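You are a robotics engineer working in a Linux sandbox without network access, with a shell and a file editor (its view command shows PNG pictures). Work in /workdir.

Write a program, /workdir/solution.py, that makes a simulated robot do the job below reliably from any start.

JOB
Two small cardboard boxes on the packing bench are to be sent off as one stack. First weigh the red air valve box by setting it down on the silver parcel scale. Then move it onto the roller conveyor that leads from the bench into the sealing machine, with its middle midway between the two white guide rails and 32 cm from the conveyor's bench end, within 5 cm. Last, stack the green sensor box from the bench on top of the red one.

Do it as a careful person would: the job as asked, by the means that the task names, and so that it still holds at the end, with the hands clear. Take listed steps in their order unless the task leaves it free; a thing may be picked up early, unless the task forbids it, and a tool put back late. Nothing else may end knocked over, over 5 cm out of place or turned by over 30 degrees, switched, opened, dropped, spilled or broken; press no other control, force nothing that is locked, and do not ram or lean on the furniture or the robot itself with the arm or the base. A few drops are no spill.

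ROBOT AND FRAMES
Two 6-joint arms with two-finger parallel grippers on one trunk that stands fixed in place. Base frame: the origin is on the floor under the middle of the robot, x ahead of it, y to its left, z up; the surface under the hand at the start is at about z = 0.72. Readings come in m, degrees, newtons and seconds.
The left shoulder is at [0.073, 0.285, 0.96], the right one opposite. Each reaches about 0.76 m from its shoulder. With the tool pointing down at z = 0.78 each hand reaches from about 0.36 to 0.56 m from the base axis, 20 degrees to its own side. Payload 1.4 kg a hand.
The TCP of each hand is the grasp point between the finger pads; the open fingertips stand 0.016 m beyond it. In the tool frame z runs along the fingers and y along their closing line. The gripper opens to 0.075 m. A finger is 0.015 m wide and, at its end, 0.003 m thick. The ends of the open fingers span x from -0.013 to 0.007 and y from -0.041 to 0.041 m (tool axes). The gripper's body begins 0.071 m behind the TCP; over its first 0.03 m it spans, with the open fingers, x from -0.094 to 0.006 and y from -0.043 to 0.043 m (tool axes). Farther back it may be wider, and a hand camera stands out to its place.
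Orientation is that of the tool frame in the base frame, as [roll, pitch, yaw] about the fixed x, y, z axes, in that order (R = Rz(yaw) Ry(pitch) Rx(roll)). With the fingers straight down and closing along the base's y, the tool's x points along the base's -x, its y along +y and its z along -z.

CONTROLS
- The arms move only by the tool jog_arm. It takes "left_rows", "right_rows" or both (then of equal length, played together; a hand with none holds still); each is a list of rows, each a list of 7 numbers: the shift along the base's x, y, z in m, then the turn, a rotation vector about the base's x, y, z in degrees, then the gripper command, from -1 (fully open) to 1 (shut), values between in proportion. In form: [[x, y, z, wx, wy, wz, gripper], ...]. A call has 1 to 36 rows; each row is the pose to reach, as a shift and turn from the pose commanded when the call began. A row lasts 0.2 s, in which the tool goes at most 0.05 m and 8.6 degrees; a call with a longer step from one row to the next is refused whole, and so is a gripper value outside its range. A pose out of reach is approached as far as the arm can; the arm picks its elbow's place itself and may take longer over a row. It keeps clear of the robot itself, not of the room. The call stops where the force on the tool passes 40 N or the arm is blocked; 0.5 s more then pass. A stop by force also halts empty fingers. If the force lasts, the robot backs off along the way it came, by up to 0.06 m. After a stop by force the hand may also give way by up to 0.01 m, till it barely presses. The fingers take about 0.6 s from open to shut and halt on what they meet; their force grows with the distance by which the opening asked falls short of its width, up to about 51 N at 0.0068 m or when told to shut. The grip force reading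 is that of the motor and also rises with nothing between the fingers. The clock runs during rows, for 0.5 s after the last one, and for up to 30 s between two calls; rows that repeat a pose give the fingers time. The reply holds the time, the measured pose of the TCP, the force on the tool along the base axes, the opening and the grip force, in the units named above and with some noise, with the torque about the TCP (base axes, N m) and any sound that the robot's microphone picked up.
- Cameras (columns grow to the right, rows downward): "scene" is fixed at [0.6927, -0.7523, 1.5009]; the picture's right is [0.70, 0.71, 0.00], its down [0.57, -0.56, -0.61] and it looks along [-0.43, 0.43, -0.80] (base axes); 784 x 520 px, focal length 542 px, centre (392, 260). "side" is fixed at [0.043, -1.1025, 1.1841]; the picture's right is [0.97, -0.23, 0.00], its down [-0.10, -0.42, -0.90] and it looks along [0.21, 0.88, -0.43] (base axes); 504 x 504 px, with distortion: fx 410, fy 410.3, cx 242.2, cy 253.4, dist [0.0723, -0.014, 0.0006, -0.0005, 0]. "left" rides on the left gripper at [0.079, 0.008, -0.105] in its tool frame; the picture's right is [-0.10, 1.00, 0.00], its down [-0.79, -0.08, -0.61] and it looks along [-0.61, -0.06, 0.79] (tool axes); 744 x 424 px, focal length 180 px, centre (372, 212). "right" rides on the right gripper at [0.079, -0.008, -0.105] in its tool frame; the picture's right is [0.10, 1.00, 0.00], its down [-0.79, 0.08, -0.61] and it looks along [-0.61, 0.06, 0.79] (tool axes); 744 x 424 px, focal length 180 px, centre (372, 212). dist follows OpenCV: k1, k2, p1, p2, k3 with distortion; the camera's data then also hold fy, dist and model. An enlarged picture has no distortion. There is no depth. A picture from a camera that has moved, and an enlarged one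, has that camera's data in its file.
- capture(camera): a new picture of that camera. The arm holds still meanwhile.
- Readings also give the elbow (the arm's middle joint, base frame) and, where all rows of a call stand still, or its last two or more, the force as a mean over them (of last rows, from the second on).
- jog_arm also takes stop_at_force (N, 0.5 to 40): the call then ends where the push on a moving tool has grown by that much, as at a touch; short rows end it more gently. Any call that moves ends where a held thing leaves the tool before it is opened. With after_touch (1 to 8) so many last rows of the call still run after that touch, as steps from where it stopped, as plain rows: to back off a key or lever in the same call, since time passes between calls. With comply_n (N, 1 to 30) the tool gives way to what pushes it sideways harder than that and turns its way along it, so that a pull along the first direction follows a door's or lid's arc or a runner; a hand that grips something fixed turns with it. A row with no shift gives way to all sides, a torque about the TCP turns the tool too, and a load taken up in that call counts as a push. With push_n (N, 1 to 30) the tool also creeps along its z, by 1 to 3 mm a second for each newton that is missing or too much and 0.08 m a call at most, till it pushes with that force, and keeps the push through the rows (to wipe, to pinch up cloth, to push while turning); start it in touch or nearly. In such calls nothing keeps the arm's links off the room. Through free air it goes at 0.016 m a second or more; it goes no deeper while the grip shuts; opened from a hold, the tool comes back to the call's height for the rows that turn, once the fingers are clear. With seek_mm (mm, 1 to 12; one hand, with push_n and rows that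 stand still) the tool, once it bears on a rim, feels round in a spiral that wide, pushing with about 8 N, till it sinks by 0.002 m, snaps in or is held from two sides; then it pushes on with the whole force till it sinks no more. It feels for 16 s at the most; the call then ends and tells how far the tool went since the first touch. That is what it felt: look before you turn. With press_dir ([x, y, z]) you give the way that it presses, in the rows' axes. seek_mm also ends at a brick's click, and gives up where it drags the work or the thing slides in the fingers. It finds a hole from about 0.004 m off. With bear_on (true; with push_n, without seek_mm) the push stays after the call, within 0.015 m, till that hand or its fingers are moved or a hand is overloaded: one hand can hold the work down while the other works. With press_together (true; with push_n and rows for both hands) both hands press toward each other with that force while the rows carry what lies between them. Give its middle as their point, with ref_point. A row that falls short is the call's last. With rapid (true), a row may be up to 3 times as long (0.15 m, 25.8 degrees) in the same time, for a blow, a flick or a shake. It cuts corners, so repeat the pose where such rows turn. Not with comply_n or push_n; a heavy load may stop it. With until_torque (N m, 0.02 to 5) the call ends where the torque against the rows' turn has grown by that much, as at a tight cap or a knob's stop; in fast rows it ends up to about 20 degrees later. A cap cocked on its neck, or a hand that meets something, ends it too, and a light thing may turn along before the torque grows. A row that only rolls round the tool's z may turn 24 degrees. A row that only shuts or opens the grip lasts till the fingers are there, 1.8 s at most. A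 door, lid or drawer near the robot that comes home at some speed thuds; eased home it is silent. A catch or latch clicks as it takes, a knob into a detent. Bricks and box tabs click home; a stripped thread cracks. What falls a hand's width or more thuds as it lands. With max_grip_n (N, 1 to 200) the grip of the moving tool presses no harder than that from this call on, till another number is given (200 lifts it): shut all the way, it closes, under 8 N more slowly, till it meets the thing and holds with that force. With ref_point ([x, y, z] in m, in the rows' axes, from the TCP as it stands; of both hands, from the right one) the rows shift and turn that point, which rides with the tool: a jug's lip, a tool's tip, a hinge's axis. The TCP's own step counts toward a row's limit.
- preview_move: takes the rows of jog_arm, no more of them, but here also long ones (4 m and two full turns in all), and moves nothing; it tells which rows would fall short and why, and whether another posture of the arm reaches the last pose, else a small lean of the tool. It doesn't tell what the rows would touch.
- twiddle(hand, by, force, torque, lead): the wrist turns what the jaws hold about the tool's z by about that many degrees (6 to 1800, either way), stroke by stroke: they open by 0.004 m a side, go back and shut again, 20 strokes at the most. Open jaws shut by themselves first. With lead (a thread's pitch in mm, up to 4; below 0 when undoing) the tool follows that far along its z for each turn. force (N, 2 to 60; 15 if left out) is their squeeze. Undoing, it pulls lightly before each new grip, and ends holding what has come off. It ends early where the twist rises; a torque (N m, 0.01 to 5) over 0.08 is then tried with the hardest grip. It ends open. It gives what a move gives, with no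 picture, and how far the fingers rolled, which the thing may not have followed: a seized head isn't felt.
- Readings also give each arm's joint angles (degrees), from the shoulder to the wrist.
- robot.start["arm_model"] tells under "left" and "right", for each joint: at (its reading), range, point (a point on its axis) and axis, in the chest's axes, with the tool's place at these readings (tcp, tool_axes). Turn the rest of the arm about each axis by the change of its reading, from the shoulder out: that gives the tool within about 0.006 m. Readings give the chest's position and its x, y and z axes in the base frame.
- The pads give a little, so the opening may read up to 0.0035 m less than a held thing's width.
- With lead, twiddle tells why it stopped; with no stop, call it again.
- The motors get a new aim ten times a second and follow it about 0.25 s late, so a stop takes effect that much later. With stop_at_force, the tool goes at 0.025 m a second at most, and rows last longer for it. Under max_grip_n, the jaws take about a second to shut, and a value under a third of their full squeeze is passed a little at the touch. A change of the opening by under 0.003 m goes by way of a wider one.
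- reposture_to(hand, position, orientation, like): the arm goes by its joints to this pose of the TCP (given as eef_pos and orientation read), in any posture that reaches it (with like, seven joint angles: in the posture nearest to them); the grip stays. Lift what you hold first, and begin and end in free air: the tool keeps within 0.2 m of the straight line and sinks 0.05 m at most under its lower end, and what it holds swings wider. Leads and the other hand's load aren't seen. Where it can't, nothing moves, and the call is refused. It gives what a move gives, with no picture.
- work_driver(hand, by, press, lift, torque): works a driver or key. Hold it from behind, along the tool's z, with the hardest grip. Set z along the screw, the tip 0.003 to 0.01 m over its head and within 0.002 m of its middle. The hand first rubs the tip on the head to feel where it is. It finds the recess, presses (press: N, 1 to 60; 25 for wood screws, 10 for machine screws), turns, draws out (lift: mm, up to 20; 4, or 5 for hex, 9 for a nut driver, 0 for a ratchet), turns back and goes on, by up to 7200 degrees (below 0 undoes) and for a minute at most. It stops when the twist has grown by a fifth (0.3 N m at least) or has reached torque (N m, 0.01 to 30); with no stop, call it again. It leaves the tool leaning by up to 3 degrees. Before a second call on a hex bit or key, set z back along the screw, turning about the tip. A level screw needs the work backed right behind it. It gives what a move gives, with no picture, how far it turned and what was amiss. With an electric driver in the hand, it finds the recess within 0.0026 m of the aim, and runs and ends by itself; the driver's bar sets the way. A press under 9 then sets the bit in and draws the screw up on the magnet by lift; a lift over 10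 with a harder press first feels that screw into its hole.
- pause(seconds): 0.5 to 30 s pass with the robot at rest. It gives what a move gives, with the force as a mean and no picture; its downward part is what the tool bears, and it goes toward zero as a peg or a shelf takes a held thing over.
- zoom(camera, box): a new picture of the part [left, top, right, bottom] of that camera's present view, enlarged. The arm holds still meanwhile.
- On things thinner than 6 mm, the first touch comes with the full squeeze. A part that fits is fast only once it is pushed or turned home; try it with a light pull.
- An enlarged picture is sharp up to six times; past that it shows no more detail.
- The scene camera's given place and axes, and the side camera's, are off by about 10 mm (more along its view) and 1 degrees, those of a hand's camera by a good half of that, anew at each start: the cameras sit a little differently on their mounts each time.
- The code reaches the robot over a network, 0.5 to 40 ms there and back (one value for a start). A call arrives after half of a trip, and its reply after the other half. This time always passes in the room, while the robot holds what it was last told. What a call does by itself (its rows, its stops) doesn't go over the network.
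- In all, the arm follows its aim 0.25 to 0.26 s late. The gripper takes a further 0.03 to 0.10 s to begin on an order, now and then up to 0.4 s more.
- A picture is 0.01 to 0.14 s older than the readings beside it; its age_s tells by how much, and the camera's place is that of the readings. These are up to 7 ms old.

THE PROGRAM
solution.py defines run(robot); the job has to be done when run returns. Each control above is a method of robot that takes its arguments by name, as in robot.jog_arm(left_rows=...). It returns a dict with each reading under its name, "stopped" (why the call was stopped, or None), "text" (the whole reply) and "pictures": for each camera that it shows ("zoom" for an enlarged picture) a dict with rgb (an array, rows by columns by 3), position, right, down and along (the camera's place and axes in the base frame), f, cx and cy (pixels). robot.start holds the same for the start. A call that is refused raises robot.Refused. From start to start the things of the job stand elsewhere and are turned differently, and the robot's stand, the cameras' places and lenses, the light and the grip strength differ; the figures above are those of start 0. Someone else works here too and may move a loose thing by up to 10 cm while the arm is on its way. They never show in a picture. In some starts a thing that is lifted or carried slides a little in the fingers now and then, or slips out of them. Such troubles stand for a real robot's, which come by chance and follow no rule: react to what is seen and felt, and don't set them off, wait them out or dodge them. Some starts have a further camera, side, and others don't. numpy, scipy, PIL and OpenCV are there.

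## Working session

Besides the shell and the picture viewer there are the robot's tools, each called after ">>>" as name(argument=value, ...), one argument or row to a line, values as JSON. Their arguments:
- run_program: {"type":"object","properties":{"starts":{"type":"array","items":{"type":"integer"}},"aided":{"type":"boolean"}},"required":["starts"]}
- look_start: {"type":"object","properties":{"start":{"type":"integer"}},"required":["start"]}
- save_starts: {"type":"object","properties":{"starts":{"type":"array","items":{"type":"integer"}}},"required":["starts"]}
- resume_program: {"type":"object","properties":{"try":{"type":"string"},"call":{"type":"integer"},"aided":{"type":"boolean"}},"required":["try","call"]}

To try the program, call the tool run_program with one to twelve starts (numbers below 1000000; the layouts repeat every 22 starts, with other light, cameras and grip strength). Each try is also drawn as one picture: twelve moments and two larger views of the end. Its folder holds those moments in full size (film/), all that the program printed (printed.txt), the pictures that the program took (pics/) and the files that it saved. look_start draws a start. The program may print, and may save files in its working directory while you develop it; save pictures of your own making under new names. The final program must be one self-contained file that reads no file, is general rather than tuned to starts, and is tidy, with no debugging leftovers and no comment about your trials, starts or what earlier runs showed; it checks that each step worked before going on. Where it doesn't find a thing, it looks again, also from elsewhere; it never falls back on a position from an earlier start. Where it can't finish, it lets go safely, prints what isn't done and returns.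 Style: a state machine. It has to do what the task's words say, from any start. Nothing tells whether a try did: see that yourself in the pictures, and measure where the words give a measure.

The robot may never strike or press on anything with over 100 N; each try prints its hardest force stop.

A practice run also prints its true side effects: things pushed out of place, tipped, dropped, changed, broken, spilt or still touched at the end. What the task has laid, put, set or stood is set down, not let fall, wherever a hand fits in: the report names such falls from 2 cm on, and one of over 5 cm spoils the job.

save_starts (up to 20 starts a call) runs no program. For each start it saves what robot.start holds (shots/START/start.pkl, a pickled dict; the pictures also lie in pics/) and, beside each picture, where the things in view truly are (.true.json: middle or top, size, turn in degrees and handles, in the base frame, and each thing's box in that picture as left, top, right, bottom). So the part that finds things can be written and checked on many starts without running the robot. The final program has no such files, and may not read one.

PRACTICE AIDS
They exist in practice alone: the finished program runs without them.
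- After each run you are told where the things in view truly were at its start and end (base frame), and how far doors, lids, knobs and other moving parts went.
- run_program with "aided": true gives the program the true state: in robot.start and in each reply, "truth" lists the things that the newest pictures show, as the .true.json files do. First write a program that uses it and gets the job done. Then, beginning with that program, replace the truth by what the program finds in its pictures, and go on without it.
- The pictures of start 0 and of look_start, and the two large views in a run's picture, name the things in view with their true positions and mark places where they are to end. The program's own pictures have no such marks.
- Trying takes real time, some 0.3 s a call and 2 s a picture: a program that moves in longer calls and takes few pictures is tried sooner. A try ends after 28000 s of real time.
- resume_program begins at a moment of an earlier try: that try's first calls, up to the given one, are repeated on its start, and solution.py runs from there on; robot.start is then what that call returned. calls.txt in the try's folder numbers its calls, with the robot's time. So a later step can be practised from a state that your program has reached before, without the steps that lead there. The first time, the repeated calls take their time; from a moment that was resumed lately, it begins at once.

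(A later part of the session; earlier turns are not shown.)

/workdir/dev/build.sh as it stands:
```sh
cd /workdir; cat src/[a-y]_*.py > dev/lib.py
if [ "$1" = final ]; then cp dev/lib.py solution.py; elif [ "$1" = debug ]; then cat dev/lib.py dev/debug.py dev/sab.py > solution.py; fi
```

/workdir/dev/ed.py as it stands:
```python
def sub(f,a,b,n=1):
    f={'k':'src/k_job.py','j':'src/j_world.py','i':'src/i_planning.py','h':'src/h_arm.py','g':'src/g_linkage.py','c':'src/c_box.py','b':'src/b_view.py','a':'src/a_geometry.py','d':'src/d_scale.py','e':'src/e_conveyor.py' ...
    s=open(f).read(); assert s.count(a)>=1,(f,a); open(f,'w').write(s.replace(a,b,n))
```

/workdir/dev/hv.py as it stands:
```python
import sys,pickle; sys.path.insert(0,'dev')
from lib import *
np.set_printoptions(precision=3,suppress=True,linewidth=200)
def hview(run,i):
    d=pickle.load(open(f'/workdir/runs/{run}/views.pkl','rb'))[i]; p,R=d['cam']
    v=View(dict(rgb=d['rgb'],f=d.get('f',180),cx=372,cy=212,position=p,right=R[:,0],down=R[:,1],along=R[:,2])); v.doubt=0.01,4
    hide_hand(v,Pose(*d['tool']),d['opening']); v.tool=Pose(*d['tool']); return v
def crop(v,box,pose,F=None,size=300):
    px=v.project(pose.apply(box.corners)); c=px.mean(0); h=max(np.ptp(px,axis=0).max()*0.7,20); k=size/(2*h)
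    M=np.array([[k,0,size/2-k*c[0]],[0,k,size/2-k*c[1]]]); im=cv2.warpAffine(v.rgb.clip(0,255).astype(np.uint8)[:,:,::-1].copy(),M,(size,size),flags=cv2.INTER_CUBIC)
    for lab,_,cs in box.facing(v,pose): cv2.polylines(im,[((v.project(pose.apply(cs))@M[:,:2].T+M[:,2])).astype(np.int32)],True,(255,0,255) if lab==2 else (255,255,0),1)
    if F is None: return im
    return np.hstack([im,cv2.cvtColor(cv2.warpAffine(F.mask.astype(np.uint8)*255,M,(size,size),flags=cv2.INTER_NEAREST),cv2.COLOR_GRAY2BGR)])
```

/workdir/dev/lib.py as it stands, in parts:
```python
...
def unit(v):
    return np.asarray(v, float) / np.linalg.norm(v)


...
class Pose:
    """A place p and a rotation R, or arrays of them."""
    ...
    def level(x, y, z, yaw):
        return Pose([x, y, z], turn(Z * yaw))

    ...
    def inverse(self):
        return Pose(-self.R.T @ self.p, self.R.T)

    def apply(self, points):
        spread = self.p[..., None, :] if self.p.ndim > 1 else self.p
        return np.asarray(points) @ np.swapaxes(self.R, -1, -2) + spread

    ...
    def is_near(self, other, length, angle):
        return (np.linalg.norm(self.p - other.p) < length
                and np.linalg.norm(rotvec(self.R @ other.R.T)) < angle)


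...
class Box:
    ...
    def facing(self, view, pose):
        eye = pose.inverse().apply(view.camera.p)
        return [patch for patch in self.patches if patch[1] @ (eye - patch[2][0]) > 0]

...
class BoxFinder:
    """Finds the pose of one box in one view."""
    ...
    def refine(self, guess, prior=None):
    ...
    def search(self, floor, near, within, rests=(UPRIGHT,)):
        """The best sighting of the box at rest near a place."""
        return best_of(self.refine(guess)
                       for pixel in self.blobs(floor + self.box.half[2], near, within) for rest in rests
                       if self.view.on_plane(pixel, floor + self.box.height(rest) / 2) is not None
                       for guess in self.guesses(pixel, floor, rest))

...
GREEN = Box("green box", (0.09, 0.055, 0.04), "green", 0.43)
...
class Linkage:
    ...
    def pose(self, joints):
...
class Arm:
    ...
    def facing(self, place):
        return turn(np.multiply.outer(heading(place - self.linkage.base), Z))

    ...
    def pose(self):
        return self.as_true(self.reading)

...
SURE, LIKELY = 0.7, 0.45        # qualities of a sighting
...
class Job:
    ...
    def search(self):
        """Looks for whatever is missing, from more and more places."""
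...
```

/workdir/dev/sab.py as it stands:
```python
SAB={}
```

```bash
cd /workdir; python - <<'E'
import sys; sys.path.insert(0,'dev')
from ed import sub
sub('c','''    def facing(self, view, pose):
        eye = pose.inverse().apply(view.camera.p)
        return [patch for patch in self.patches if patch[1] @ (eye - patch[2][0]) > 0]
''','''    def facing(self, view, pose, least=0.0):
        """The patches that are turned toward the camera, by at least that cosine."""
        eye = pose.inverse().apply(view.camera.p)
        return [patch for patch in self.patches if patch[1] @ unit(eye - patch[2].mean(axis=0)) > least]
''')
sub('c','''        for label, _, corners in self.box.facing(view, pose):
            points, outward = outline_points''','''        for label, _, corners in self.box.facing(view, pose, 0.08):
            points, outward = outline_points''')
sub('k','''            if other.quality > max(sighting.quality, LIKELY) and (''','''            if other.quality > max(sighting.quality + 0.05 * (sighting.quality > LIKELY), LIKELY) and (''')
E
python - <<'E'
import sys; sys.path.insert(0,'/workdir/dev')
import os; os.chdir('/workdir')
from ed import sub
sub('k','''            if other.quality > max(sighting.quality + 0.05 * (sighting.quality > LIKELY), LIKELY) and (
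                    other.quality > 0.6 or other.pose.is_near(last, 0.04, 30)):
                sighting = other
''','''            to_beat = sighting.quality + 0.05 if sighting.quality > LIKELY else LIKELY
            if other.quality > to_beat and (other.quality > 0.6 or other.pose.is_near(last, 0.04, 30)):
                sighting = other
''')
E
sh dev/build.sh debug; python - <<'E'
import sys,time; sys.path.insert(0,'/workdir/dev')
from lib import *
from hv import hview
v=hview('027_start1071',29); F=BoxFinder(GREEN,v); t=time.time(); print(F.refine(Pose.level(0.0793,-0.5428,0.79,0)).quality,time.time()-t)
t=time.time(); print(F.search(0.77,np.array([0.08,-0.54,0.79]),0.2).quality,time.time()-t)
print([(s,s%22) for s in (1079,1082,1084,1085,1086,1088,1089,1091,1094,1096,1098,1099)])
E
```

```text
0.8870593692022264 0.013607978820800781
0.8870593692022264 0.1448049545288086
[(1079, 1), (1082, 4), (1084, 6), (1085, 7), (1086, 8), (1088, 10), (1089, 11), (1091, 13), (1094, 16), (1096, 18), (1098, 20), (1099, 21)]
```

>>> run_program(
  starts=[1079,1082,1084,1085,1086,1088,1089,1091,1094,1096,1098,1099],
)

```text
start 1079: the program ran to its end; ended at 160 s after 111 calls; force stops 0; side effects: none; picture: runs/028_start1079/film.png
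truly, at the start (base frame, m): parts pack middle [0.452, -0.229, 0.747], turned -172.0 degrees; parcel scale pan top [0.425, -0.55, 0.74], turned 90.0 degrees; infeed conveyor top [0.025, -0.586, 0.72], turned 90.0 degrees; parts pack middle [0.592, -0.365, 0.742], turned 110.0 degrees; measuring jug middle [0.45, 0.13, 0.794], turned 70.0 degrees; parcel scale middle [0.443, -0.55, 0.731], turned 90.0 degrees; parcel scale tare button middle [0.529, -0.495, 0.741], slid to -0.0 (shut 0.0, open 0.002); first infeed roller middle [0.308, -0.618, 0.698], turned to 0.0 degrees (shut 0.0, open 360.0); second infeed roller middle [0.247, -0.618, 0.698], turned to 0.0 degrees (shut 0.0, open 360.0); third infeed roller middle [0.185, -0.618, 0.698], turned to 0.0 degrees (shut 0.0, open 360.0); fourth infeed roller middle [0.124, -0.618, 0.698], turned to 0.0 degrees (shut 0.0, open 360.0); fifth infeed roller middle [0.062, -0.618, 0.698], turned to 0.0 degrees (shut 0.0, open 360.0)
truly, at the end (base frame, m): parts pack middle [0.033, -0.59, 0.745], turned 179.0 degrees; parcel scale pan top [0.425, -0.55, 0.74], turned 90.0 degrees; parts pack middle [0.034, -0.591, 0.79], turned -3.0 degrees; pen pot middle [0.43, 0.54, 0.771], turned 90.0 degrees; spray bottle trigger middle [0.596, 0.507, 0.947], turned to -0.0 degrees (shut 0.0, open 20.0); parcel scale middle [0.443, -0.55, 0.731], turned 90.0 degrees; measuring jug middle [0.45, 0.13, 0.794], turned 70.0 degrees; parcel scale tare button middle [0.529, -0.495, 0.741], slid to -0.0 (shut 0.0, open 0.002); first infeed roller middle [0.308, -0.618, 0.698], turned to 0.0 degrees (shut 0.0, open 360.0); spray bottle middle [0.63, 0.52, 0.857], turned 20.0 degrees; second infeed roller middle [0.247, -0.618,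 0.698], turned to 0.0 degrees (shut 0.0, open 360.0); third infeed roller middle [0.185, -0.618, 0.698], turned to 0.0 degrees (shut 0.0, open 360.0)
truly, parts that move: parcel scale tare button slides from 0 (shut) to 2 (open) mm: -0 at the start, -0 to -0 on the way, -0 at the end; first infeed roller turns from 0 (shut) to 360 (open) degrees: 0 at the start, 0 to 0 on the way, 0 at the end; second infeed roller turns from 0 (shut) to 360 (open) degrees: 0 at the start, 0 to 0 on the way, 0 at the end; third infeed roller turns from 0 (shut) to 360 (open) degrees: 0 at the start, 0 to 0 on the way, 0 at the end; fourth infeed roller turns from 0 (shut) to 360 (open) degrees: 0 at the start, 0 to 0 on the way, 0 at the end; fifth infeed roller turns from 0 (shut) to 360 (open) degrees: 0 at the start, 0 to 0 on the way, 0 at the end; spray bottle trigger turns from 0 (shut) to 20 (open) degrees: -0 at the start, -0 to -0 on the way, -0 at the end; sixth infeed roller turns from 0 (shut) to 360 (open) degrees: 0 at the start, 0 to 0 on the way, 0 at the end
The red box is weighed.
The red box is nowhere to be seen.
Not done: setting it on the conveyor; stacking the green box on it

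start 1082: the program ran to its end; ended at 140 s after 105 calls; force stops 0; side effects: none; picture: runs/028_start1082/film.png
truly, at the start (base frame, m): parts pack middle [0.417, -0.289, 0.747], turned 93.0 degrees; parcel scale pan top [0.423, -0.5, 0.74], turned 90.0 degrees; infeed conveyor top [0.025, -0.536, 0.72], turned 90.0 degrees; parts pack middle [0.548, -0.278, 0.742], turned 168.0 degrees; measuring jug middle [0.45, 0.18, 0.794], turned 70.0 degrees; parcel scale middle [0.441, -0.5, 0.731], turned 90.0 degrees; second infeed roller middle [0.247, -0.568, 0.698], turned to 0.0 degrees (shut 0.0, open 360.0); first infeed roller middle [0.308, -0.568, 0.698], turned to 0.0 degrees (shut 0.0, open 360.0); third infeed roller middle [0.185, -0.568, 0.698], turned to 0.0 degrees (shut 0.0, open 360.0); parcel scale tare button middle [0.527, -0.445, 0.741], slid to -0.0 (shut 0.0, open 0.002); fourth infeed roller middle [0.124, -0.568, 0.698], turned to 0.0 degrees (shut 0.0, open 360.0); fifth infeed roller middle [0.062, -0.568, 0.698], turned to 0.0 degrees (shut 0.0, open 360.0)
truly, at the end (base frame, m): parts pack middle [0.032, -0.542, 0.745], turned -1.0 degrees; parcel scale pan top [0.423, -0.5, 0.74], turned 90.0 degrees; infeed conveyor top [0.025, -0.536, 0.72], turned 90.0 degrees; parts pack middle [0.034, -0.544, 0.79], turned -2.0 degrees; pen pot middle [0.43, 0.59, 0.771], turned 90.0 degrees; measuring jug middle [0.45, 0.18, 0.794], turned 70.0 degrees; parcel scale middle [0.441, -0.5, 0.731], turned 90.0 degrees; spray bottle trigger middle [0.595, 0.558, 0.947], turned to -0.0 degrees (shut 0.0, open 20.0); parcel scale tare button middle [0.527, -0.445, 0.741], slid to -0.0 (shut 0.0, open 0.002); second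 infeed roller middle [0.247, -0.568, 0.698], turned to 0.0 degrees (shut 0.0, open 360.0); first infeed roller middle [0.308, -0.568, 0.698], turned to 0.0 degrees (shut 0.0, open 360.0); third infeed roller middle [0.185, -0.568, 0.698], turned to 0.0 degrees (shut 0.0, open 360.0); fourth infeed roller middle [0.124, -0.568, 0.698], turned to 0.0 degrees (shut 0.0, open 360.0); spray bottle middle [0.63, 0.57, 0.857], turned 20.0 degrees
truly, parts that move: second infeed roller turns from 0 (shut) to 360 (open) degrees: 0 at the start, 0 to 0 on the way, 0 at the end; first infeed roller turns from 0 (shut) to 360 (open) degrees: 0 at the start, 0 to 0 on the way, 0 at the end; third infeed roller turns from 0 (shut) to 360 (open) degrees: 0 at the start, 0 to 0 on the way, 0 at the end; parcel scale tare button slides from 0 (shut) to 2 (open) mm: -0 at the start, -0 to -0 on the way, -0 at the end; fourth infeed roller turns from 0 (shut) to 360 (open) degrees: 0 at the start, 0 to 0 on the way, 0 at the end; fifth infeed roller turns from 0 (shut) to 360 (open) degrees: 0 at the start, 0 to 0 on the way, 0 at the end; spray bottle trigger turns from 0 (shut) to 20 (open) degrees: -0 at the start, -0 to -0 on the way, -0 at the end; sixth infeed roller turns from 0 (shut) to 360 (open) degrees: 0 at the start, 0 to 0 on the way, 0 at the end
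The red box is weighed.
grasp: the arm fell short
Done: the red box is weighed and lies on the conveyor, with the green box on top.

start 1084: the program ran to its end; ended at 118 s after 86 calls; force stops 0; side effects: none; picture: runs/028_start1084/film.png
truly, at the start (base frame, m): parts pack middle [0.52, -0.29, 0.747], turned -12.0 degrees; parcel scale pan top [0.512, -0.44, 0.74], turned 90.0 degrees; infeed conveyor top [0.075, -0.536, 0.72], turned 90.0 degrees; parts pack middle [0.589, -0.091, 0.742], turned 73.0 degrees; measuring jug middle [0.5, 0.18, 0.794], turned 70.0 degrees; parcel scale middle [0.53, -0.44, 0.731], turned 90.0 degrees; second infeed roller middle [0.297, -0.568, 0.698], turned to 0.0 degrees (shut 0.0, open 360.0); third infeed roller middle [0.235, -0.568, 0.698], turned to 0.0 degrees (shut 0.0, open 360.0); first infeed roller middle [0.358, -0.568, 0.698], turned to 0.0 degrees (shut 0.0, open 360.0); fourth infeed roller middle [0.174, -0.568, 0.698], turned to 0.0 degrees (shut 0.0, open 360.0); fifth infeed roller middle [0.112, -0.568, 0.698], turned to 0.0 degrees (shut 0.0, open 360.0); parcel scale tare button middle [0.616, -0.385, 0.741], slid to -0.0 (shut 0.0, open 0.002)
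truly, at the end (base frame, m): parts pack middle [0.08, -0.538, 0.745], turned -177.0 degrees; parcel scale pan top [0.512, -0.44, 0.74], turned 90.0 degrees; infeed conveyor top [0.075, -0.536, 0.72], turned 90.0 degrees; parts pack middle [0.084, -0.537, 0.79], turned -177.0 degrees; pen pot middle [0.48, 0.59, 0.771], turned 90.0 degrees; parcel scale middle [0.53, -0.44, 0.731], turned 90.0 degrees; measuring jug middle [0.5, 0.18, 0.794], turned 70.0 degrees; second infeed roller middle [0.297, -0.568, 0.698], turned to 0.0 degrees (shut 0.0, open 360.0); third infeed roller middle [0.235, -0.568, 0.698], turned to 0.0 degrees (shut 0.0, open 360.0); first infeed roller middle [0.358, -0.568, 0.698], turned to 0.0 degrees (shut 0.0, open 360.0); fourth infeed roller middle [0.174, -0.568, 0.698], turned to 0.0 degrees (shut 0.0, open 360.0); spray bottle trigger middle [0.645, 0.558, 0.947], turned to -0.0 degrees (shut 0.0, open 20.0); parcel scale tare button middle [0.616, -0.385, 0.741], slid to -0.0 (shut 0.0, open 0.002); fifth infeed roller middle [0.112, -0.568, 0.698], turned to -0.0 degrees (shut 0.0, open 360.0)
truly, parts that move: second infeed roller turns from 0 (shut) to 360 (open) degrees: 0 at the start, 0 to 0 on the way, 0 at the end; third infeed roller turns from 0 (shut) to 360 (open) degrees: 0 at the start, 0 to 0 on the way, 0 at the end; first infeed roller turns from 0 (shut) to 360 (open) degrees: 0 at the start, 0 to 0 on the way, 0 at the end; fourth infeed roller turns from 0 (shut) to 360 (open) degrees: 0 at the start, 0 to 0 on the way, 0 at the end; fifth infeed roller turns from 0 (shut) to 360 (open) degrees: 0 at the start, 0 to 0 on the way, -0 at the end; parcel scale tare button slides from 0 (shut) to 2 (open) mm: -0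 at the start, -0 to -0 on the way, -0 at the end; spray bottle trigger turns from 0 (shut) to 20 (open) degrees: -0 at the start, -0 to -0 on the way, -0 at the end; sixth infeed roller turns from 0 (shut) to 360 (open) degrees: 0 at the start, 0 to 0 on the way, 0 at the end
The red box is weighed.
Done: the red box is weighed and lies on the conveyor, with the green box on top.

start 1085: the program ran to its end; ended at 215 s after 155 calls; force stops 0; side effects: none; picture: runs/028_start1085/film.png
truly, at the start (base frame, m): parts pack middle [0.483, -0.136, 0.747], turned -9.0 degrees; parcel scale pan top [0.462, -0.451, 0.74], turned 90.0 degrees; infeed conveyor top [0.025, -0.536, 0.72], turned 90.0 degrees; parts pack middle [0.437, -0.256, 0.742], turned 17.0 degrees; measuring jug middle [0.45, 0.18, 0.794], turned 70.0 degrees; parcel scale middle [0.48, -0.451, 0.731], turned 90.0 degrees; second infeed roller middle [0.247, -0.568, 0.698], turned to 0.0 degrees (shut 0.0, open 360.0); first infeed roller middle [0.308, -0.568, 0.698], turned to 0.0 degrees (shut 0.0, open 360.0); third infeed roller middle [0.185, -0.568, 0.698], turned to 0.0 degrees (shut 0.0, open 360.0); parcel scale tare button middle [0.566, -0.396, 0.741], slid to -0.0 (shut 0.0, open 0.002); fourth infeed roller middle [0.124, -0.568, 0.698], turned to 0.0 degrees (shut 0.0, open 360.0)
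truly, at the end (base frame, m): parts pack middle [0.029, -0.539, 0.745], turned 1.0 degrees; parcel scale pan top [0.462, -0.451, 0.74], turned 90.0 degrees; infeed conveyor top [0.025, -0.536, 0.72], turned 90.0 degrees; parts pack middle [0.026, -0.543, 0.79], turned 0.0 degrees; pen pot middle [0.43, 0.59, 0.771], turned 90.0 degrees; parcel scale middle [0.48, -0.451, 0.731], turned 90.0 degrees; measuring jug middle [0.45, 0.18, 0.794], turned 70.0 degrees; spray bottle trigger middle [0.595, 0.558, 0.947], turned to -0.0 degrees (shut 0.0, open 20.0); parcel scale tare button middle [0.566, -0.396, 0.741], slid to -0.0 (shut 0.0, open 0.002); first infeed roller middle [0.308, -0.568, 0.698], turned to 0.0 degrees (shut 0.0, open 360.0); second infeed roller middle [0.247, -0.568, 0.698], turned to 0.0 degrees (shut 0.0, open 360.0); third infeed roller middle [0.185, -0.568, 0.698], turned to 0.0 degrees (shut 0.0, open 360.0); fourth infeed roller middle [0.124, -0.568, 0.698], turned to 0.0 degrees (shut 0.0, open 360.0); fifth infeed roller middle [0.062, -0.568, 0.698], turned to -0.0 degrees (shut 0.0, open 360.0); spray bottle middle [0.63, 0.57, 0.857], turned 20.0 degrees
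truly, parts that move: second infeed roller turns from 0 (shut) to 360 (open) degrees: 0 at the start, 0 to 0 on the way, 0 at the end; first infeed roller turns from 0 (shut) to 360 (open) degrees: 0 at the start, 0 to 0 on the way, 0 at the end; third infeed roller turns from 0 (shut) to 360 (open) degrees: 0 at the start, 0 to 0 on the way, 0 at the end; parcel scale tare button slides from 0 (shut) to 2 (open) mm: -0 at the start, -0 to -0 on the way, -0 at the end; fourth infeed roller turns from 0 (shut) to 360 (open) degrees: 0 at the start, 0 to 0 on the way, 0 at the end; spray bottle trigger turns from 0 (shut) to 20 (open) degrees: -0 at the start, -0 to -0 on the way, -0 at the end; fifth infeed roller turns from 0 (shut) to 360 (open) degrees: 0 at the start, 0 to 0 on the way, -0 at the end; sixth infeed roller turns from 0 (shut) to 360 (open) degrees: 0 at the start, 0 to 0.1 on the way, 0.1 at the end
carry: stopped in row 7 (right hand): the held thing left the tool; the commanded pose is now the measured one
The red box has left the hand.
carry: stopped in row 7 (right hand): the held thing left the tool; the commanded pose is now the measured one
The red box has left the hand.
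The red box is weighed.
Done: the red box is weighed and lies on the conveyor, with the green box on top.

start 1086: the program ran to its end; ended at 138 s after 110 calls; force stops 0; side effects: none; picture: runs/028_start1086/film.png
truly, at the start (base frame, m): parts pack middle [0.442, -0.379, 0.747], turned 24.0 degrees; parcel scale pan top [0.512, -0.538, 0.74], turned 90.0 degrees; infeed conveyor top [0.075, -0.536, 0.72], turned 90.0 degrees; parts pack middle [0.597, -0.248, 0.742], turned 16.0 degrees; second infeed roller middle [0.297, -0.568, 0.698], turned to 0.0 degrees (shut 0.0, open 360.0); third infeed roller middle [0.235, -0.568, 0.698], turned to 0.0 degrees (shut 0.0, open 360.0); first infeed roller middle [0.358, -0.568, 0.698], turned to 0.0 degrees (shut 0.0, open 360.0); measuring jug middle [0.5, 0.18, 0.794], turned 70.0 degrees; fourth infeed roller middle [0.174, -0.568, 0.698], turned to 0.0 degrees (shut 0.0, open 360.0); parcel scale middle [0.53, -0.538, 0.731], turned 90.0 degrees; fifth infeed roller middle [0.112, -0.568, 0.698], turned to 0.0 degrees (shut 0.0, open 360.0); parcel scale tare button middle [0.616, -0.483, 0.741], slid to -0.0 (shut 0.0, open 0.002); sixth infeed roller middle [0.051, -0.568, 0.698], turned to 0.0 degrees (shut 0.0, open 360.0); seventh infeed roller middle [-0.011, -0.568, 0.698], turned to 0.0 degrees (shut 0.0, open 360.0)
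truly, at the end (base frame, m): parts pack middle [0.084, -0.539, 0.745], turned 0.0 degrees; parcel scale pan top [0.512, -0.538, 0.74], turned 90.0 degrees; infeed conveyor top [0.075, -0.536, 0.72], turned 90.0 degrees; parts pack middle [0.083, -0.542, 0.79], turned 0.0 degrees; pen pot middle [0.48, 0.59, 0.771], turned 90.0 degrees; measuring jug middle [0.5, 0.18, 0.794], turned 70.0 degrees; second infeed roller middle [0.297, -0.568, 0.698], turned to 0.0 degrees (shut 0.0, open 360.0); third infeed roller middle [0.235, -0.568, 0.698], turned to 0.0 degrees (shut 0.0, open 360.0); first infeed roller middle [0.358, -0.568, 0.698], turned to 0.0 degrees (shut 0.0, open 360.0); fourth infeed roller middle [0.174, -0.568, 0.698], turned to 0.0 degrees (shut 0.0, open 360.0); spray bottle trigger middle [0.645, 0.558, 0.947], turned to -0.0 degrees (shut 0.0, open 20.0); fifth infeed roller middle [0.112, -0.568, 0.698], turned to -0.0 degrees (shut 0.0, open 360.0); parcel scale middle [0.53, -0.538, 0.731], turned 90.0 degrees
truly, parts that move: second infeed roller turns from 0 (shut) to 360 (open) degrees: 0 at the start, 0 to 0 on the way, 0 at the end; third infeed roller turns from 0 (shut) to 360 (open) degrees: 0 at the start, 0 to 0 on the way, 0 at the end; first infeed roller turns from 0 (shut) to 360 (open) degrees: 0 at the start, 0 to 0 on the way, 0 at the end; fourth infeed roller turns from 0 (shut) to 360 (open) degrees: 0 at the start, 0 to 0 on the way, 0 at the end; fifth infeed roller turns from 0 (shut) to 360 (open) degrees: 0 at the start, 0 to 0 on the way, -0 at the end; parcel scale tare button slides from 0 (shut) to 2 (open) mm: -0 at the start, -0 to -0 on the way, -0 at the end; sixth infeed roller turns from 0 (shut) to 360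 (open) degrees: 0 at the start, 0 to 0 on the way, 0 at the end; seventh infeed roller turns from 0 (shut) to 360 (open) degrees: 0 at the start, 0 to 0 on the way, 0 at the end
carry: stopped in row 7 (right hand): the held thing left the tool; the commanded pose is now the measured one
The red box has left the hand.
The red box is weighed.
Done: the red box is weighed and lies on the conveyor, with the green box on top.

start 1088: the program ran to its end; ended at 166 s after 130 calls; force stops 0; side effects: none; picture: runs/028_start1088/film.png
truly, at the start (base frame, m): parts pack middle [0.478, -0.267, 0.747], turned -65.0 degrees; parcel scale pan top [0.562, -0.457, 0.74], turned 90.0 degrees; infeed conveyor top [0.125, -0.536, 0.72], turned 90.0 degrees; parts pack middle [0.661, -0.25, 0.742], turned -166.0 degrees; third infeed roller middle [0.285, -0.568, 0.698], turned to 0.0 degrees (shut 0.0, open 360.0); second infeed roller middle [0.347, -0.568, 0.698], turned to 0.0 degrees (shut 0.0, open 360.0); fourth infeed roller middle [0.224, -0.568, 0.698], turned to 0.0 degrees (shut 0.0, open 360.0); first infeed roller middle [0.408, -0.568, 0.698], turned to 0.0 degrees (shut 0.0, open 360.0); fifth infeed roller middle [0.162, -0.568, 0.698], turned to 0.0 degrees (shut 0.0, open 360.0); measuring jug middle [0.55, 0.18, 0.794], turned 70.0 degrees; sixth infeed roller middle [0.101, -0.568, 0.698], turned to 0.0 degrees (shut 0.0, open 360.0); parcel scale middle [0.58, -0.457, 0.731], turned 90.0 degrees; seventh infeed roller middle [0.039, -0.568, 0.698], turned to 0.0 degrees (shut 0.0, open 360.0); parcel scale tare button middle [0.666, -0.402, 0.741], slid to -0.0 (shut 0.0, open 0.002); eighth infeed roller middle [-0.022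, -0.568, 0.698], turned to 0.0 degrees (shut 0.0, open 360.0)
truly, at the end (base frame, m): parts pack middle [0.131, -0.532, 0.745], turned -179.0 degrees; parcel scale pan top [0.562, -0.457, 0.74], turned 90.0 degrees; infeed conveyor top [0.125, -0.536, 0.72], turned 90.0 degrees; parts pack middle [0.128, -0.533, 0.79], turned -179.0 degrees; third infeed roller middle [0.285, -0.568, 0.698], turned to 0.0 degrees (shut 0.0, open 360.0); fourth infeed roller middle [0.224, -0.568, 0.698], turned to 0.0 degrees (shut 0.0, open 360.0); second infeed roller middle [0.347, -0.568, 0.698], turned to 0.0 degrees (shut 0.0, open 360.0); pen pot middle [0.53, 0.59, 0.771], turned 90.0 degrees; fifth infeed roller middle [0.162, -0.568, 0.698], turned to -0.0 degrees (shut 0.0, open 360.0); first infeed roller middle [0.408, -0.568, 0.698], turned to 0.0 degrees (shut 0.0, open 360.0); measuring jug middle [0.55, 0.18, 0.794], turned 70.0 degrees; parcel scale middle [0.58, -0.457, 0.731], turned 90.0 degrees; sixth infeed roller middle [0.101, -0.568, 0.698], turned to 0.0 degrees (shut 0.0, open 360.0)
truly, parts that move: third infeed roller turns from 0 (shut) to 360 (open) degrees: 0 at the start, 0 to 0 on the way, 0 at the end; second infeed roller turns from 0 (shut) to 360 (open) degrees: 0 at the start, 0 to 0 on the way, 0 at the end; fourth infeed roller turns from 0 (shut) to 360 (open) degrees: 0 at the start, 0 to 0 on the way, 0 at the end; first infeed roller turns from 0 (shut) to 360 (open) degrees: 0 at the start, 0 to 0 on the way, 0 at the end; fifth infeed roller turns from 0 (shut) to 360 (open) degrees: 0 at the start, 0 to 0 on the way, -0 at the end; sixth infeed roller turns from 0 (shut) to 360 (open) degrees: 0 at the start, 0 to 0 on the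 way, 0 at the end; seventh infeed roller turns from 0 (shut) to 360 (open) degrees: 0 at the start, 0 to 0 on the way, 0 at the end; parcel scale tare button slides from 0 (shut) to 2 (open) mm: -0 at the start, -0 to -0 on the way, -0 at the end
carry: stopped in row 9 (right hand): the held thing left the tool; the commanded pose is now the measured one
The red box has left the hand.
The red box is weighed.
set_down: stopped in row 8 (right hand): the held thing left the tool; the commanded pose is now the measured one
The red box has left the hand.
Done: the red box is weighed and lies on the conveyor, with the green box on top.

start 1089: the program ran to its end; ended at 105 s after 78 calls; force stops 0; side effects: none; picture: runs/028_start1089/film.png
truly, at the start (base frame, m): parts pack middle [0.381, -0.22, 0.747], turned 98.0 degrees; parcel scale pan top [0.426, -0.5, 0.74], turned 90.0 degrees; infeed conveyor top [0.025, -0.537, 0.72], turned 90.0 degrees; parts pack middle [0.542, -0.262, 0.742], turned 35.0 degrees; measuring jug middle [0.45, 0.18, 0.794], turned 70.0 degrees; parcel scale middle [0.444, -0.5, 0.731], turned 90.0 degrees; parcel scale tare button middle [0.53, -0.445, 0.741], slid to -0.0 (shut 0.0, open 0.002); first infeed roller middle [0.308, -0.568, 0.698], turned to 0.0 degrees (shut 0.0, open 360.0); second infeed roller middle [0.247, -0.568, 0.698], turned to 0.0 degrees (shut 0.0, open 360.0); third infeed roller middle [0.185, -0.568, 0.698], turned to 0.0 degrees (shut 0.0, open 360.0); fourth infeed roller middle [0.124, -0.568, 0.698], turned to 0.0 degrees (shut 0.0, open 360.0); fifth infeed roller middle [0.062, -0.568, 0.698], turned to 0.0 degrees (shut 0.0, open 360.0)
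truly, at the end (base frame, m): parts pack middle [0.034, -0.545, 0.745], turned 1.0 degrees; parcel scale pan top [0.426, -0.5, 0.74], turned 90.0 degrees; infeed conveyor top [0.025, -0.537, 0.72], turned 90.0 degrees; parts pack middle [0.032, -0.55, 0.79], turned 1.0 degrees; pen pot middle [0.43, 0.59, 0.771], turned 90.0 degrees; measuring jug middle [0.45, 0.18, 0.794], turned 70.0 degrees; parcel scale middle [0.444, -0.5, 0.731], turned 90.0 degrees; spray bottle trigger middle [0.596, 0.557, 0.947], turned to -0.0 degrees (shut 0.0, open 20.0); parcel scale tare button middle [0.53, -0.445, 0.741], slid to -0.0 (shut 0.0, open 0.002); second infeed roller middle [0.247, -0.568, 0.698], turned to 0.0 degrees (shut 0.0, open 360.0); first infeed roller middle [0.308, -0.568, 0.698], turned to 0.0 degrees (shut 0.0, open 360.0); third infeed roller middle [0.185, -0.568, 0.698], turned to 0.0 degrees (shut 0.0, open 360.0); fourth infeed roller middle [0.124, -0.568, 0.698], turned to 0.0 degrees (shut 0.0, open 360.0)
truly, parts that move: parcel scale tare button slides from 0 (shut) to 2 (open) mm: -0 at the start, -0 to -0 on the way, -0 at the end; first infeed roller turns from 0 (shut) to 360 (open) degrees: 0 at the start, 0 to 0 on the way, 0 at the end; second infeed roller turns from 0 (shut) to 360 (open) degrees: 0 at the start, 0 to 0 on the way, 0 at the end; third infeed roller turns from 0 (shut) to 360 (open) degrees: 0 at the start, 0 to 0 on the way, 0 at the end; fourth infeed roller turns from 0 (shut) to 360 (open) degrees: 0 at the start, 0 to 0 on the way, 0 at the end; fifth infeed roller turns from 0 (shut) to 360 (open) degrees: 0 at the start, 0 to 0 on the way, -0 at the end; spray bottle trigger turns from 0 (shut) to 20 (open)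 degrees: -0 at the start, -0 to -0 on the way, -0 at the end; sixth infeed roller turns from 0 (shut) to 360 (open) degrees: 0 at the start, 0 to 0 on the way, 0 at the end
The red box is weighed.
Done: the red box is weighed and lies on the conveyor, with the green box on top.

start 1091: the program ran to its end; ended at 268 s after 227 calls; force stops 0; side effects: none; picture: runs/028_start1091/film.png
truly, at the start (base frame, m): parts pack middle [0.448, 0.175, 0.747], turned -29.0 degrees; parcel scale pan top [0.684, 0.048, 0.74], turned 135.0 degrees; infeed conveyor top [0.362, -0.326, 0.72], turned 135.0 degrees; parts pack middle [0.564, 0.247, 0.742], turned -133.0 degrees; measuring jug middle [0.192, 0.521, 0.794], turned 148.0 degrees; dispatch card middle [0.166, 0.732, 0.723], turned 131.0 degrees; plain side flap of box a-twelve middle [0.626, 0.52, 1.025], turned to -5.0 degrees (shut 90.0, open -10.0); fourth infeed roller middle [0.454, -0.279, 0.698], turned to 0.0 degrees (shut 0.0, open 360.0); third infeed roller middle [0.497, -0.235, 0.698], turned to 0.0 degrees (shut 0.0, open 360.0); fifth infeed roller middle [0.41, -0.322, 0.698], turned to 0.0 degrees (shut 0.0, open 360.0); rubber stamp middle [0.304, 0.799, 0.761], turned 135.0 degrees; second infeed roller middle [0.541, -0.192, 0.698], turned to 0.0 degrees (shut 0.0, open 360.0); sixth infeed roller middle [0.367, -0.366, 0.698], turned to 0.0 degrees (shut 0.0, open 360.0); first infeed roller middle [0.584, -0.148, 0.698], turned to 0.0 degrees (shut 0.0, open 360.0); seventh infeed roller middle [0.323, -0.409, 0.698], turned to 0.0 degrees (shut 0.0, open 360.0); spray bottle trigger middle [-0.008, 0.851, 0.947], turned to -0.0 degrees (shut 0.0, open 20.0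)
truly, at the end (base frame, m): parts pack middle [0.368, -0.318, 0.745], turned 46.0 degrees; parcel scale pan top [0.684, 0.048, 0.74], turned 135.0 degrees; infeed conveyor top [0.362, -0.326, 0.72], turned 135.0 degrees; parts pack middle [0.372, -0.321, 0.79], turned -134.0 degrees; measuring jug middle [0.192, 0.521, 0.794], turned 148.0 degrees; sixth infeed roller middle [0.367, -0.366, 0.698], turned to 0.8 degrees (shut 0.0, open 360.0); seventh infeed roller middle [0.323, -0.409, 0.698], turned to 0.0 degrees (shut 0.0, open 360.0); fifth infeed roller middle [0.41, -0.322, 0.698], turned to -0.1 degrees (shut 0.0, open 360.0); eighth infeed roller middle [0.28, -0.453, 0.698], turned to 0.0 degrees (shut 0.0, open 360.0); fourth infeed roller middle [0.454, -0.279, 0.698], turned to 0.0 degrees (shut 0.0, open 360.0); ninth infeed roller middle [0.236, -0.496, 0.698], turned to 0.0 degrees (shut 0.0, open 360.0); third infeed roller middle [0.497, -0.235, 0.698], turned to 0.0 degrees (shut 0.0, open 360.0); flap kicker middle [0.082, -0.593, 1.141], turned to -0.0 degrees (shut 0.0, open 92.0); tenth infeed roller middle [0.193, -0.54, 0.698], turned to 0.0 degrees (shut 0.0, open 360.0); plain side flap of box a-twelve middle [0.626, 0.52, 1.025], turned to -5.0 degrees (shut 90.0, open -10.0); second infeed roller middle [0.541, -0.192, 0.698], turned to 0.0 degrees (shut 0.0, open 360.0)
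truly, parts that move: plain side flap of box a-twelve turns from 90 (shut) to -10 (open) degrees: -5 at the start, -5 to -5 on the way, -5 at the end; fourth infeed roller turns from 0 (shut) to 360 (open) degrees: 0 at the start, 0 to 0 on the way, 0 at the end; third infeed roller turns from 0 (shut) to 360 (open) degrees: 0 at the start, 0 to 0 on the way, 0 at the end; fifth infeed roller turns from 0 (shut) to 360 (open) degrees: 0 at the start, -0.1 to 0 on the way, -0.1 at the end; second infeed roller turns from 0 (shut) to 360 (open) degrees: 0 at the start, 0 to 0 on the way, 0 at the end; sixth infeed roller turns from 0 (shut) to 360 (open) degrees: 0 at the start, 0 to 0.8 on the way, 0.8 at the end; first infeed roller turns from 0 (shut) to 360 (open) degrees: 0 at the start, 0 to 0 on the way, 0 at the end; seventh infeed roller turns from 0 (shut) to 360 (open) degrees: 0 at the start, 0 to 0 on the way, 0 at the end
The red box is weighed.
Done: the red box is weighed and lies on the conveyor, with the green box on top.

start 1094: the program ran to its end; ended at 167 s after 134 calls; force stops 0; side effects: none; picture: runs/028_start1094/film.png
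truly, at the start (base frame, m): parts pack middle [0.433, 0.168, 0.747], turned -45.0 degrees; parcel scale pan top [0.622, -0.014, 0.74], turned 135.0 degrees; infeed conveyor top [0.362, -0.326, 0.72], turned 135.0 degrees; parts pack middle [0.503, 0.233, 0.742], turned 74.0 degrees; parcel scale tare button middle [0.657, 0.098, 0.741], slid to -0.0 (shut 0.0, open 0.002); measuring jug middle [0.192, 0.521, 0.794], turned 148.0 degrees; parcel scale middle [0.635, -0.001, 0.731], turned 135.0 degrees; fourth infeed roller middle [0.454, -0.279, 0.698], turned to 0.0 degrees (shut 0.0, open 360.0); third infeed roller middle [0.497, -0.235, 0.698], turned to 0.0 degrees (shut 0.0, open 360.0); fifth infeed roller middle [0.41, -0.322, 0.698], turned to 0.0 degrees (shut 0.0, open 360.0); second infeed roller middle [0.541, -0.192, 0.698], turned to 0.0 degrees (shut 0.0, open 360.0); sixth infeed roller middle [0.367, -0.366, 0.698], turned to 0.0 degrees (shut 0.0, open 360.0); first infeed roller middle [0.584, -0.148, 0.698], turned to 0.0 degrees (shut 0.0, open 360.0); seventh infeed roller middle [0.323, -0.409, 0.698], turned to 0.0 degrees (shut 0.0, open 360.0); plain side flap of box a-twelve middle [0.626, 0.52, 1.025], turned to -5.0 degrees (shut 90.0, open -10.0)
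truly, at the end (base frame, m): parts pack middle [0.371, -0.325, 0.745], turned 46.0 degrees; parcel scale pan top [0.622, -0.014, 0.74], turned 135.0 degrees; infeed conveyor top [0.362, -0.326, 0.72], turned 135.0 degrees; parts pack middle [0.372, -0.328, 0.79], turned 45.0 degrees; measuring jug middle [0.192, 0.521, 0.794], turned 148.0 degrees; sixth infeed roller middle [0.367, -0.366, 0.698], turned to -0.0 degrees (shut 0.0, open 360.0); seventh infeed roller middle [0.323, -0.409, 0.698], turned to 0.0 degrees (shut 0.0, open 360.0); fifth infeed roller middle [0.41, -0.322, 0.698], turned to -0.0 degrees (shut 0.0, open 360.0); eighth infeed roller middle [0.28, -0.453, 0.698], turned to 0.0 degrees (shut 0.0, open 360.0); fourth infeed roller middle [0.454, -0.279, 0.698], turned to 0.0 degrees (shut 0.0, open 360.0); ninth infeed roller middle [0.236, -0.496, 0.698], turned to 0.0 degrees (shut 0.0, open 360.0); third infeed roller middle [0.497, -0.235, 0.698], turned to 0.0 degrees (shut 0.0, open 360.0); flap kicker middle [0.082, -0.593, 1.141], turned to -0.0 degrees (shut 0.0, open 92.0); plain side flap of box a-twelve middle [0.626, 0.52, 1.025], turned to -5.0 degrees (shut 90.0, open -10.0); tenth infeed roller middle [0.193, -0.54, 0.698], turned to 0.0 degrees (shut 0.0, open 360.0); second infeed roller middle [0.541, -0.192, 0.698], turned to 0.0 degrees (shut 0.0, open 360.0)
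truly, parts that move: parcel scale tare button slides from 0 (shut) to 2 (open) mm: -0 at the start, -0 to -0 on the way, -0 at the end; fourth infeed roller turns from 0 (shut) to 360 (open) degrees: 0 at the start, 0 to 0 on the way, 0 at the end; third infeed roller turns from 0 (shut) to 360 (open) degrees: 0 at the start, 0 to 0 on the way, 0 at the end; fifth infeed roller turns from 0 (shut) to 360 (open) degrees: 0 at the start, 0 to 0 on the way, -0 at the end; second infeed roller turns from 0 (shut) to 360 (open) degrees: 0 at the start, 0 to 0 on the way, 0 at the end; sixth infeed roller turns from 0 (shut) to 360 (open) degrees: 0 at the start, 0 to 0 on the way, -0 at the end; first infeed roller turns from 0 (shut) to 360 (open) degrees: 0 at the start, 0 to 0 on the way, 0 at the end; seventh infeed roller turns from 0 (shut) to 360 (open) degrees: 0 at the start, 0 to 0 on the way, 0 at the end
The red box is weighed.
Done: the red box is weighed and lies on the conveyor, with the green box on top.

start 1096: the program ran to its end; ended at 111 s after 79 calls; force stops 0; side effects: none; picture: runs/028_start1096/film.png
truly, at the start (base frame, m): parts pack middle [0.466, -0.215, 0.747], turned -12.0 degrees; parcel scale pan top [0.462, -0.431, 0.74], turned 90.0 degrees; infeed conveyor top [0.025, -0.537, 0.72], turned 90.0 degrees; parts pack middle [0.551, -0.085, 0.742], turned -33.0 degrees; measuring jug middle [0.45, 0.18, 0.794], turned 70.0 degrees; parcel scale middle [0.48, -0.431, 0.731], turned 90.0 degrees; first infeed roller middle [0.308, -0.568, 0.698], turned to 0.0 degrees (shut 0.0, open 360.0); second infeed roller middle [0.247, -0.568, 0.698], turned to 0.0 degrees (shut 0.0, open 360.0); third infeed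 roller middle [0.185, -0.568, 0.698], turned to 0.0 degrees (shut 0.0, open 360.0); parcel scale tare button middle [0.566, -0.376, 0.741], slid to -0.0 (shut 0.0, open 0.002); fourth infeed roller middle [0.124, -0.568, 0.698], turned to 0.0 degrees (shut 0.0, open 360.0); fifth infeed roller middle [0.062, -0.568, 0.698], turned to 0.0 degrees (shut 0.0, open 360.0); sixth infeed roller middle [0.001, -0.568, 0.698], turned to 0.0 degrees (shut 0.0, open 360.0)
truly, at the end (base frame, m): parts pack middle [0.03, -0.538, 0.745], turned 0.0 degrees; parcel scale pan top [0.462, -0.431, 0.74], turned 90.0 degrees; infeed conveyor top [0.025, -0.537, 0.72], turned 90.0 degrees; parts pack middle [0.033, -0.542, 0.79], turned 180.0 degrees; pen pot middle [0.43, 0.59, 0.771], turned 90.0 degrees; parcel scale middle [0.48, -0.431, 0.731], turned 90.0 degrees; measuring jug middle [0.45, 0.18, 0.794], turned 70.0 degrees; spray bottle trigger middle [0.596, 0.557, 0.947], turned to -0.0 degrees (shut 0.0, open 20.0); parcel scale tare button middle [0.566, -0.376, 0.741], slid to -0.0 (shut 0.0, open 0.002); first infeed roller middle [0.308, -0.568, 0.698], turned to 0.0 degrees (shut 0.0, open 360.0); second infeed roller middle [0.247, -0.568, 0.698], turned to 0.0 degrees (shut 0.0, open 360.0); third infeed roller middle [0.185, -0.568, 0.698], turned to 0.0 degrees (shut 0.0, open 360.0); fourth infeed roller middle [0.124, -0.568, 0.698], turned to 0.0 degrees (shut 0.0, open 360.0); spray bottle middle [0.63, 0.57, 0.857], turned 20.0 degrees
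truly, parts that move: first infeed roller turns from 0 (shut) to 360 (open) degrees: 0 at the start, 0 to 0 on the way, 0 at the end; second infeed roller turns from 0 (shut) to 360 (open) degrees: 0 at the start, 0 to 0 on the way, 0 at the end; third infeed roller turns from 0 (shut) to 360 (open) degrees: 0 at the start, 0 to 0 on the way, 0 at the end; parcel scale tare button slides from 0 (shut) to 2 (open) mm: -0 at the start, -0 to -0 on the way, -0 at the end; fourth infeed roller turns from 0 (shut) to 360 (open) degrees: 0 at the start, 0 to 0 on the way, 0 at the end; fifth infeed roller turns from 0 (shut) to 360 (open) degrees: 0 at the start, 0 to 0 on the way, 0 at the end; sixth infeed roller turns from 0 (shut) to 360 (open) degrees: 0 at the start, 0 to 0.1 on the way, 0.1 at the end; spray bottle trigger turns from 0 (shut) to 20 (open) degrees: -0 at the start, -0 to -0 on the way, -0 at the end
The red box is weighed.
Done: the red box is weighed and lies on the conveyor, with the green box on top.

start 1098: the program ran to its end; ended at 201 s after 148 calls; force stops 0; side effects: none; picture: runs/028_start1098/film.png
truly, at the start (base frame, m): parts pack middle [0.338, 0.275, 0.747], turned -169.0 degrees; parcel scale pan top [0.568, 0.312, 0.74], turned 180.0 degrees; infeed conveyor top [0.536, -0.125, 0.72], turned 180.0 degrees; parts pack middle [0.299, 0.377, 0.742], turned -1.0 degrees; plain side flap of box a-twelve middle [0.125, 0.66, 1.025], turned to -5.0 degrees (shut 90.0, open -10.0); third infeed roller middle [0.568, 0.035, 0.698], turned to 0.0 degrees (shut 0.0, open 360.0); fourth infeed roller middle [0.568, -0.027, 0.698], turned to 0.0 degrees (shut 0.0, open 360.0); second infeed roller middle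 [0.568, 0.096, 0.698], turned to 0.0 degrees (shut 0.0, open 360.0); parcel scale tare button middle [0.513, 0.416, 0.741], slid to -0.0 (shut 0.0, open 0.002); fifth infeed roller middle [0.568, -0.088, 0.698], turned to 0.0 degrees (shut 0.0, open 360.0); first infeed roller middle [0.568, 0.158, 0.698], turned to 0.0 degrees (shut 0.0, open 360.0); sixth infeed roller middle [0.568, -0.15, 0.698], turned to 0.0 degrees (shut 0.0, open 360.0); parcel scale middle [0.568, 0.33, 0.731], turned 180.0 degrees; seventh infeed roller middle [0.568, -0.211, 0.698], turned to 0.0 degrees (shut 0.0, open 360.0); sealed parcel middle [0.53, 0.6, 0.772], turned -177.0 degrees
truly, at the end (base frame, m): parts pack middle [0.541, -0.123, 0.745], turned 121.0 degrees; parcel scale pan top [0.568, 0.312, 0.74], turned 180.0 degrees; infeed conveyor top [0.536, -0.125, 0.72], turned 180.0 degrees; parts pack middle [0.544, -0.12, 0.79], turned 121.0 degrees; plain side flap of box a-twelve middle [0.125, 0.66, 1.025], turned to -5.0 degrees (shut 90.0, open -10.0); flap kicker middle [0.527, -0.512, 1.141], turned to -0.0 degrees (shut 0.0, open 92.0); parcel scale tare button middle [0.513, 0.416, 0.741], slid to -0.0 (shut 0.0, open 0.002); sealed parcel middle [0.53, 0.6, 0.772], turned -177.0 degrees; near end flap of the unmarked box middle [0.536, -0.607, 0.949], turned to 86.7 degrees (shut 90.0, open -10.0); parcel scale middle [0.568, 0.33, 0.731], turned 180.0 degrees; eighth infeed roller middle [0.568, -0.272, 0.698], turned to 0.0 degrees (shut 0.0, open 360.0); ninth infeed roller middle [0.568, -0.334, 0.698], turned to 0.0 degrees (shut 0.0, open 360.0); seventh infeed roller middle [0.568, -0.211, 0.698], turned to 0.0 degrees (shut 0.0, open 360.0); tenth infeed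 roller middle [0.568, -0.395, 0.698], turned to 0.0 degrees (shut 0.0, open 360.0); sixth infeed roller middle [0.568, -0.15, 0.698], turned to 0.0 degrees (shut 0.0, open 360.0)
truly, parts that move: plain side flap of box a-twelve turns from 90 (shut) to -10 (open) degrees: -5 at the start, -5 to -5 on the way, -5 at the end; third infeed roller turns from 0 (shut) to 360 (open) degrees: 0 at the start, 0 to 0 on the way, 0 at the end; fourth infeed roller turns from 0 (shut) to 360 (open) degrees: 0 at the start, 0 to 0 on the way, 0 at the end; second infeed roller turns from 0 (shut) to 360 (open) degrees: 0 at the start, 0 to 0 on the way, 0 at the end; parcel scale tare button slides from 0 (shut) to 2 (open) mm: -0 at the start, -0 to -0 on the way, -0 at the end; fifth infeed roller turns from 0 (shut) to 360 (open) degrees: 0 at the start, 0 to 0 on the way, 0 at the end; first infeed roller turns from 0 (shut) to 360 (open) degrees: 0 at the start, 0 to 0 on the way, 0 at the end; sixth infeed roller turns from 0 (shut) to 360 (open) degrees: 0 at the start, 0 to 0 on the way, 0 at the end
carry: stopped in row 18 (left hand): the held thing left the tool; the commanded pose is now the measured one
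The red box has left the hand.
The red box is weighed.
set_down: stopped in row 8 (left hand): the held thing left the tool; the commanded pose is now the measured one
The red box has left the hand.
Done: the red box is weighed and lies on the conveyor, with the green box on top.

start 1099: the program ran to its end; ended at 142 s after 110 calls; force stops 0; side effects: none; picture: runs/028_start1099/film.png
truly, at the start (base frame, m): parts pack middle [0.461, -0.155, 0.747], turned 66.0 degrees; parcel scale pan top [0.512, -0.498, 0.74], turned 90.0 degrees; infeed conveyor top [0.075, -0.586, 0.72], turned 90.0 degrees; parts pack middle [0.673, -0.198, 0.742], turned -28.0 degrees; measuring jug middle [0.5, 0.13, 0.794], turned 70.0 degrees; second infeed roller middle [0.297, -0.618, 0.698], turned to 0.0 degrees (shut 0.0, open 360.0); parcel scale middle [0.53, -0.498, 0.731], turned 90.0 degrees; third infeed roller middle [0.235, -0.618, 0.698], turned to 0.0 degrees (shut 0.0, open 360.0); first infeed roller middle [0.358, -0.618, 0.698], turned to 0.0 degrees (shut 0.0, open 360.0); fourth infeed roller middle [0.174, -0.618, 0.698], turned to 0.0 degrees (shut 0.0, open 360.0); fifth infeed roller middle [0.112, -0.618, 0.698], turned to 0.0 degrees (shut 0.0, open 360.0); parcel scale tare button middle [0.616, -0.443, 0.741], slid to -0.0 (shut 0.0, open 0.002); sixth infeed roller middle [0.051, -0.618, 0.698], turned to 0.0 degrees (shut 0.0, open 360.0)
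truly, at the end (base frame, m): parts pack middle [0.083, -0.589, 0.745], turned -2.0 degrees; parcel scale pan top [0.512, -0.498, 0.74], turned 90.0 degrees; infeed conveyor top [0.075, -0.586, 0.72], turned 90.0 degrees; parts pack middle [0.086, -0.591, 0.79], turned 177.0 degrees; pen pot middle [0.48, 0.54, 0.771], turned 90.0 degrees; spray bottle trigger middle [0.645, 0.508, 0.947], turned to -0.0 degrees (shut 0.0, open 20.0); parcel scale middle [0.53, -0.498, 0.731], turned 90.0 degrees; measuring jug middle [0.5, 0.13, 0.794], turned 70.0 degrees; second infeed roller middle [0.297, -0.618, 0.698], turned to 0.0 degrees (shut 0.0, open 360.0); third infeed roller middle [0.235, -0.618, 0.698], turned to 0.0 degrees (shut 0.0, open 360.0); first infeed roller middle [0.358, -0.618, 0.698], turned to 0.0 degrees (shut 0.0, open 360.0); parcel scale tare button middle [0.616, -0.443, 0.741], slid to -0.0 (shut 0.0, open 0.002)
truly, parts that move: second infeed roller turns from 0 (shut) to 360 (open) degrees: 0 at the start, 0 to 0 on the way, 0 at the end; third infeed roller turns from 0 (shut) to 360 (open) degrees: 0 at the start, 0 to 0 on the way, 0 at the end; first infeed roller turns from 0 (shut) to 360 (open) degrees: 0 at the start, 0 to 0 on the way, 0 at the end; fourth infeed roller turns from 0 (shut) to 360 (open) degrees: 0 at the start, 0 to 0 on the way, 0 at the end; fifth infeed roller turns from 0 (shut) to 360 (open) degrees: 0 at the start, 0 to 0 on the way, -0 at the end; parcel scale tare button slides from 0 (shut) to 2 (open) mm: -0 at the start, -0 to -0 on the way, -0 at the end; sixth infeed roller turns from 0 (shut) to 360 (open) degrees: 0 at the start, 0 to 0 on the way, 0 at the end; spray bottle trigger turns from 0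 (shut) to 20 (open) degrees: -0 at the start, -0 to -0 on the way, -0 at the end
The red box is weighed.
Done: the red box is weighed and lies on the conveyor, with the green box on top.
```

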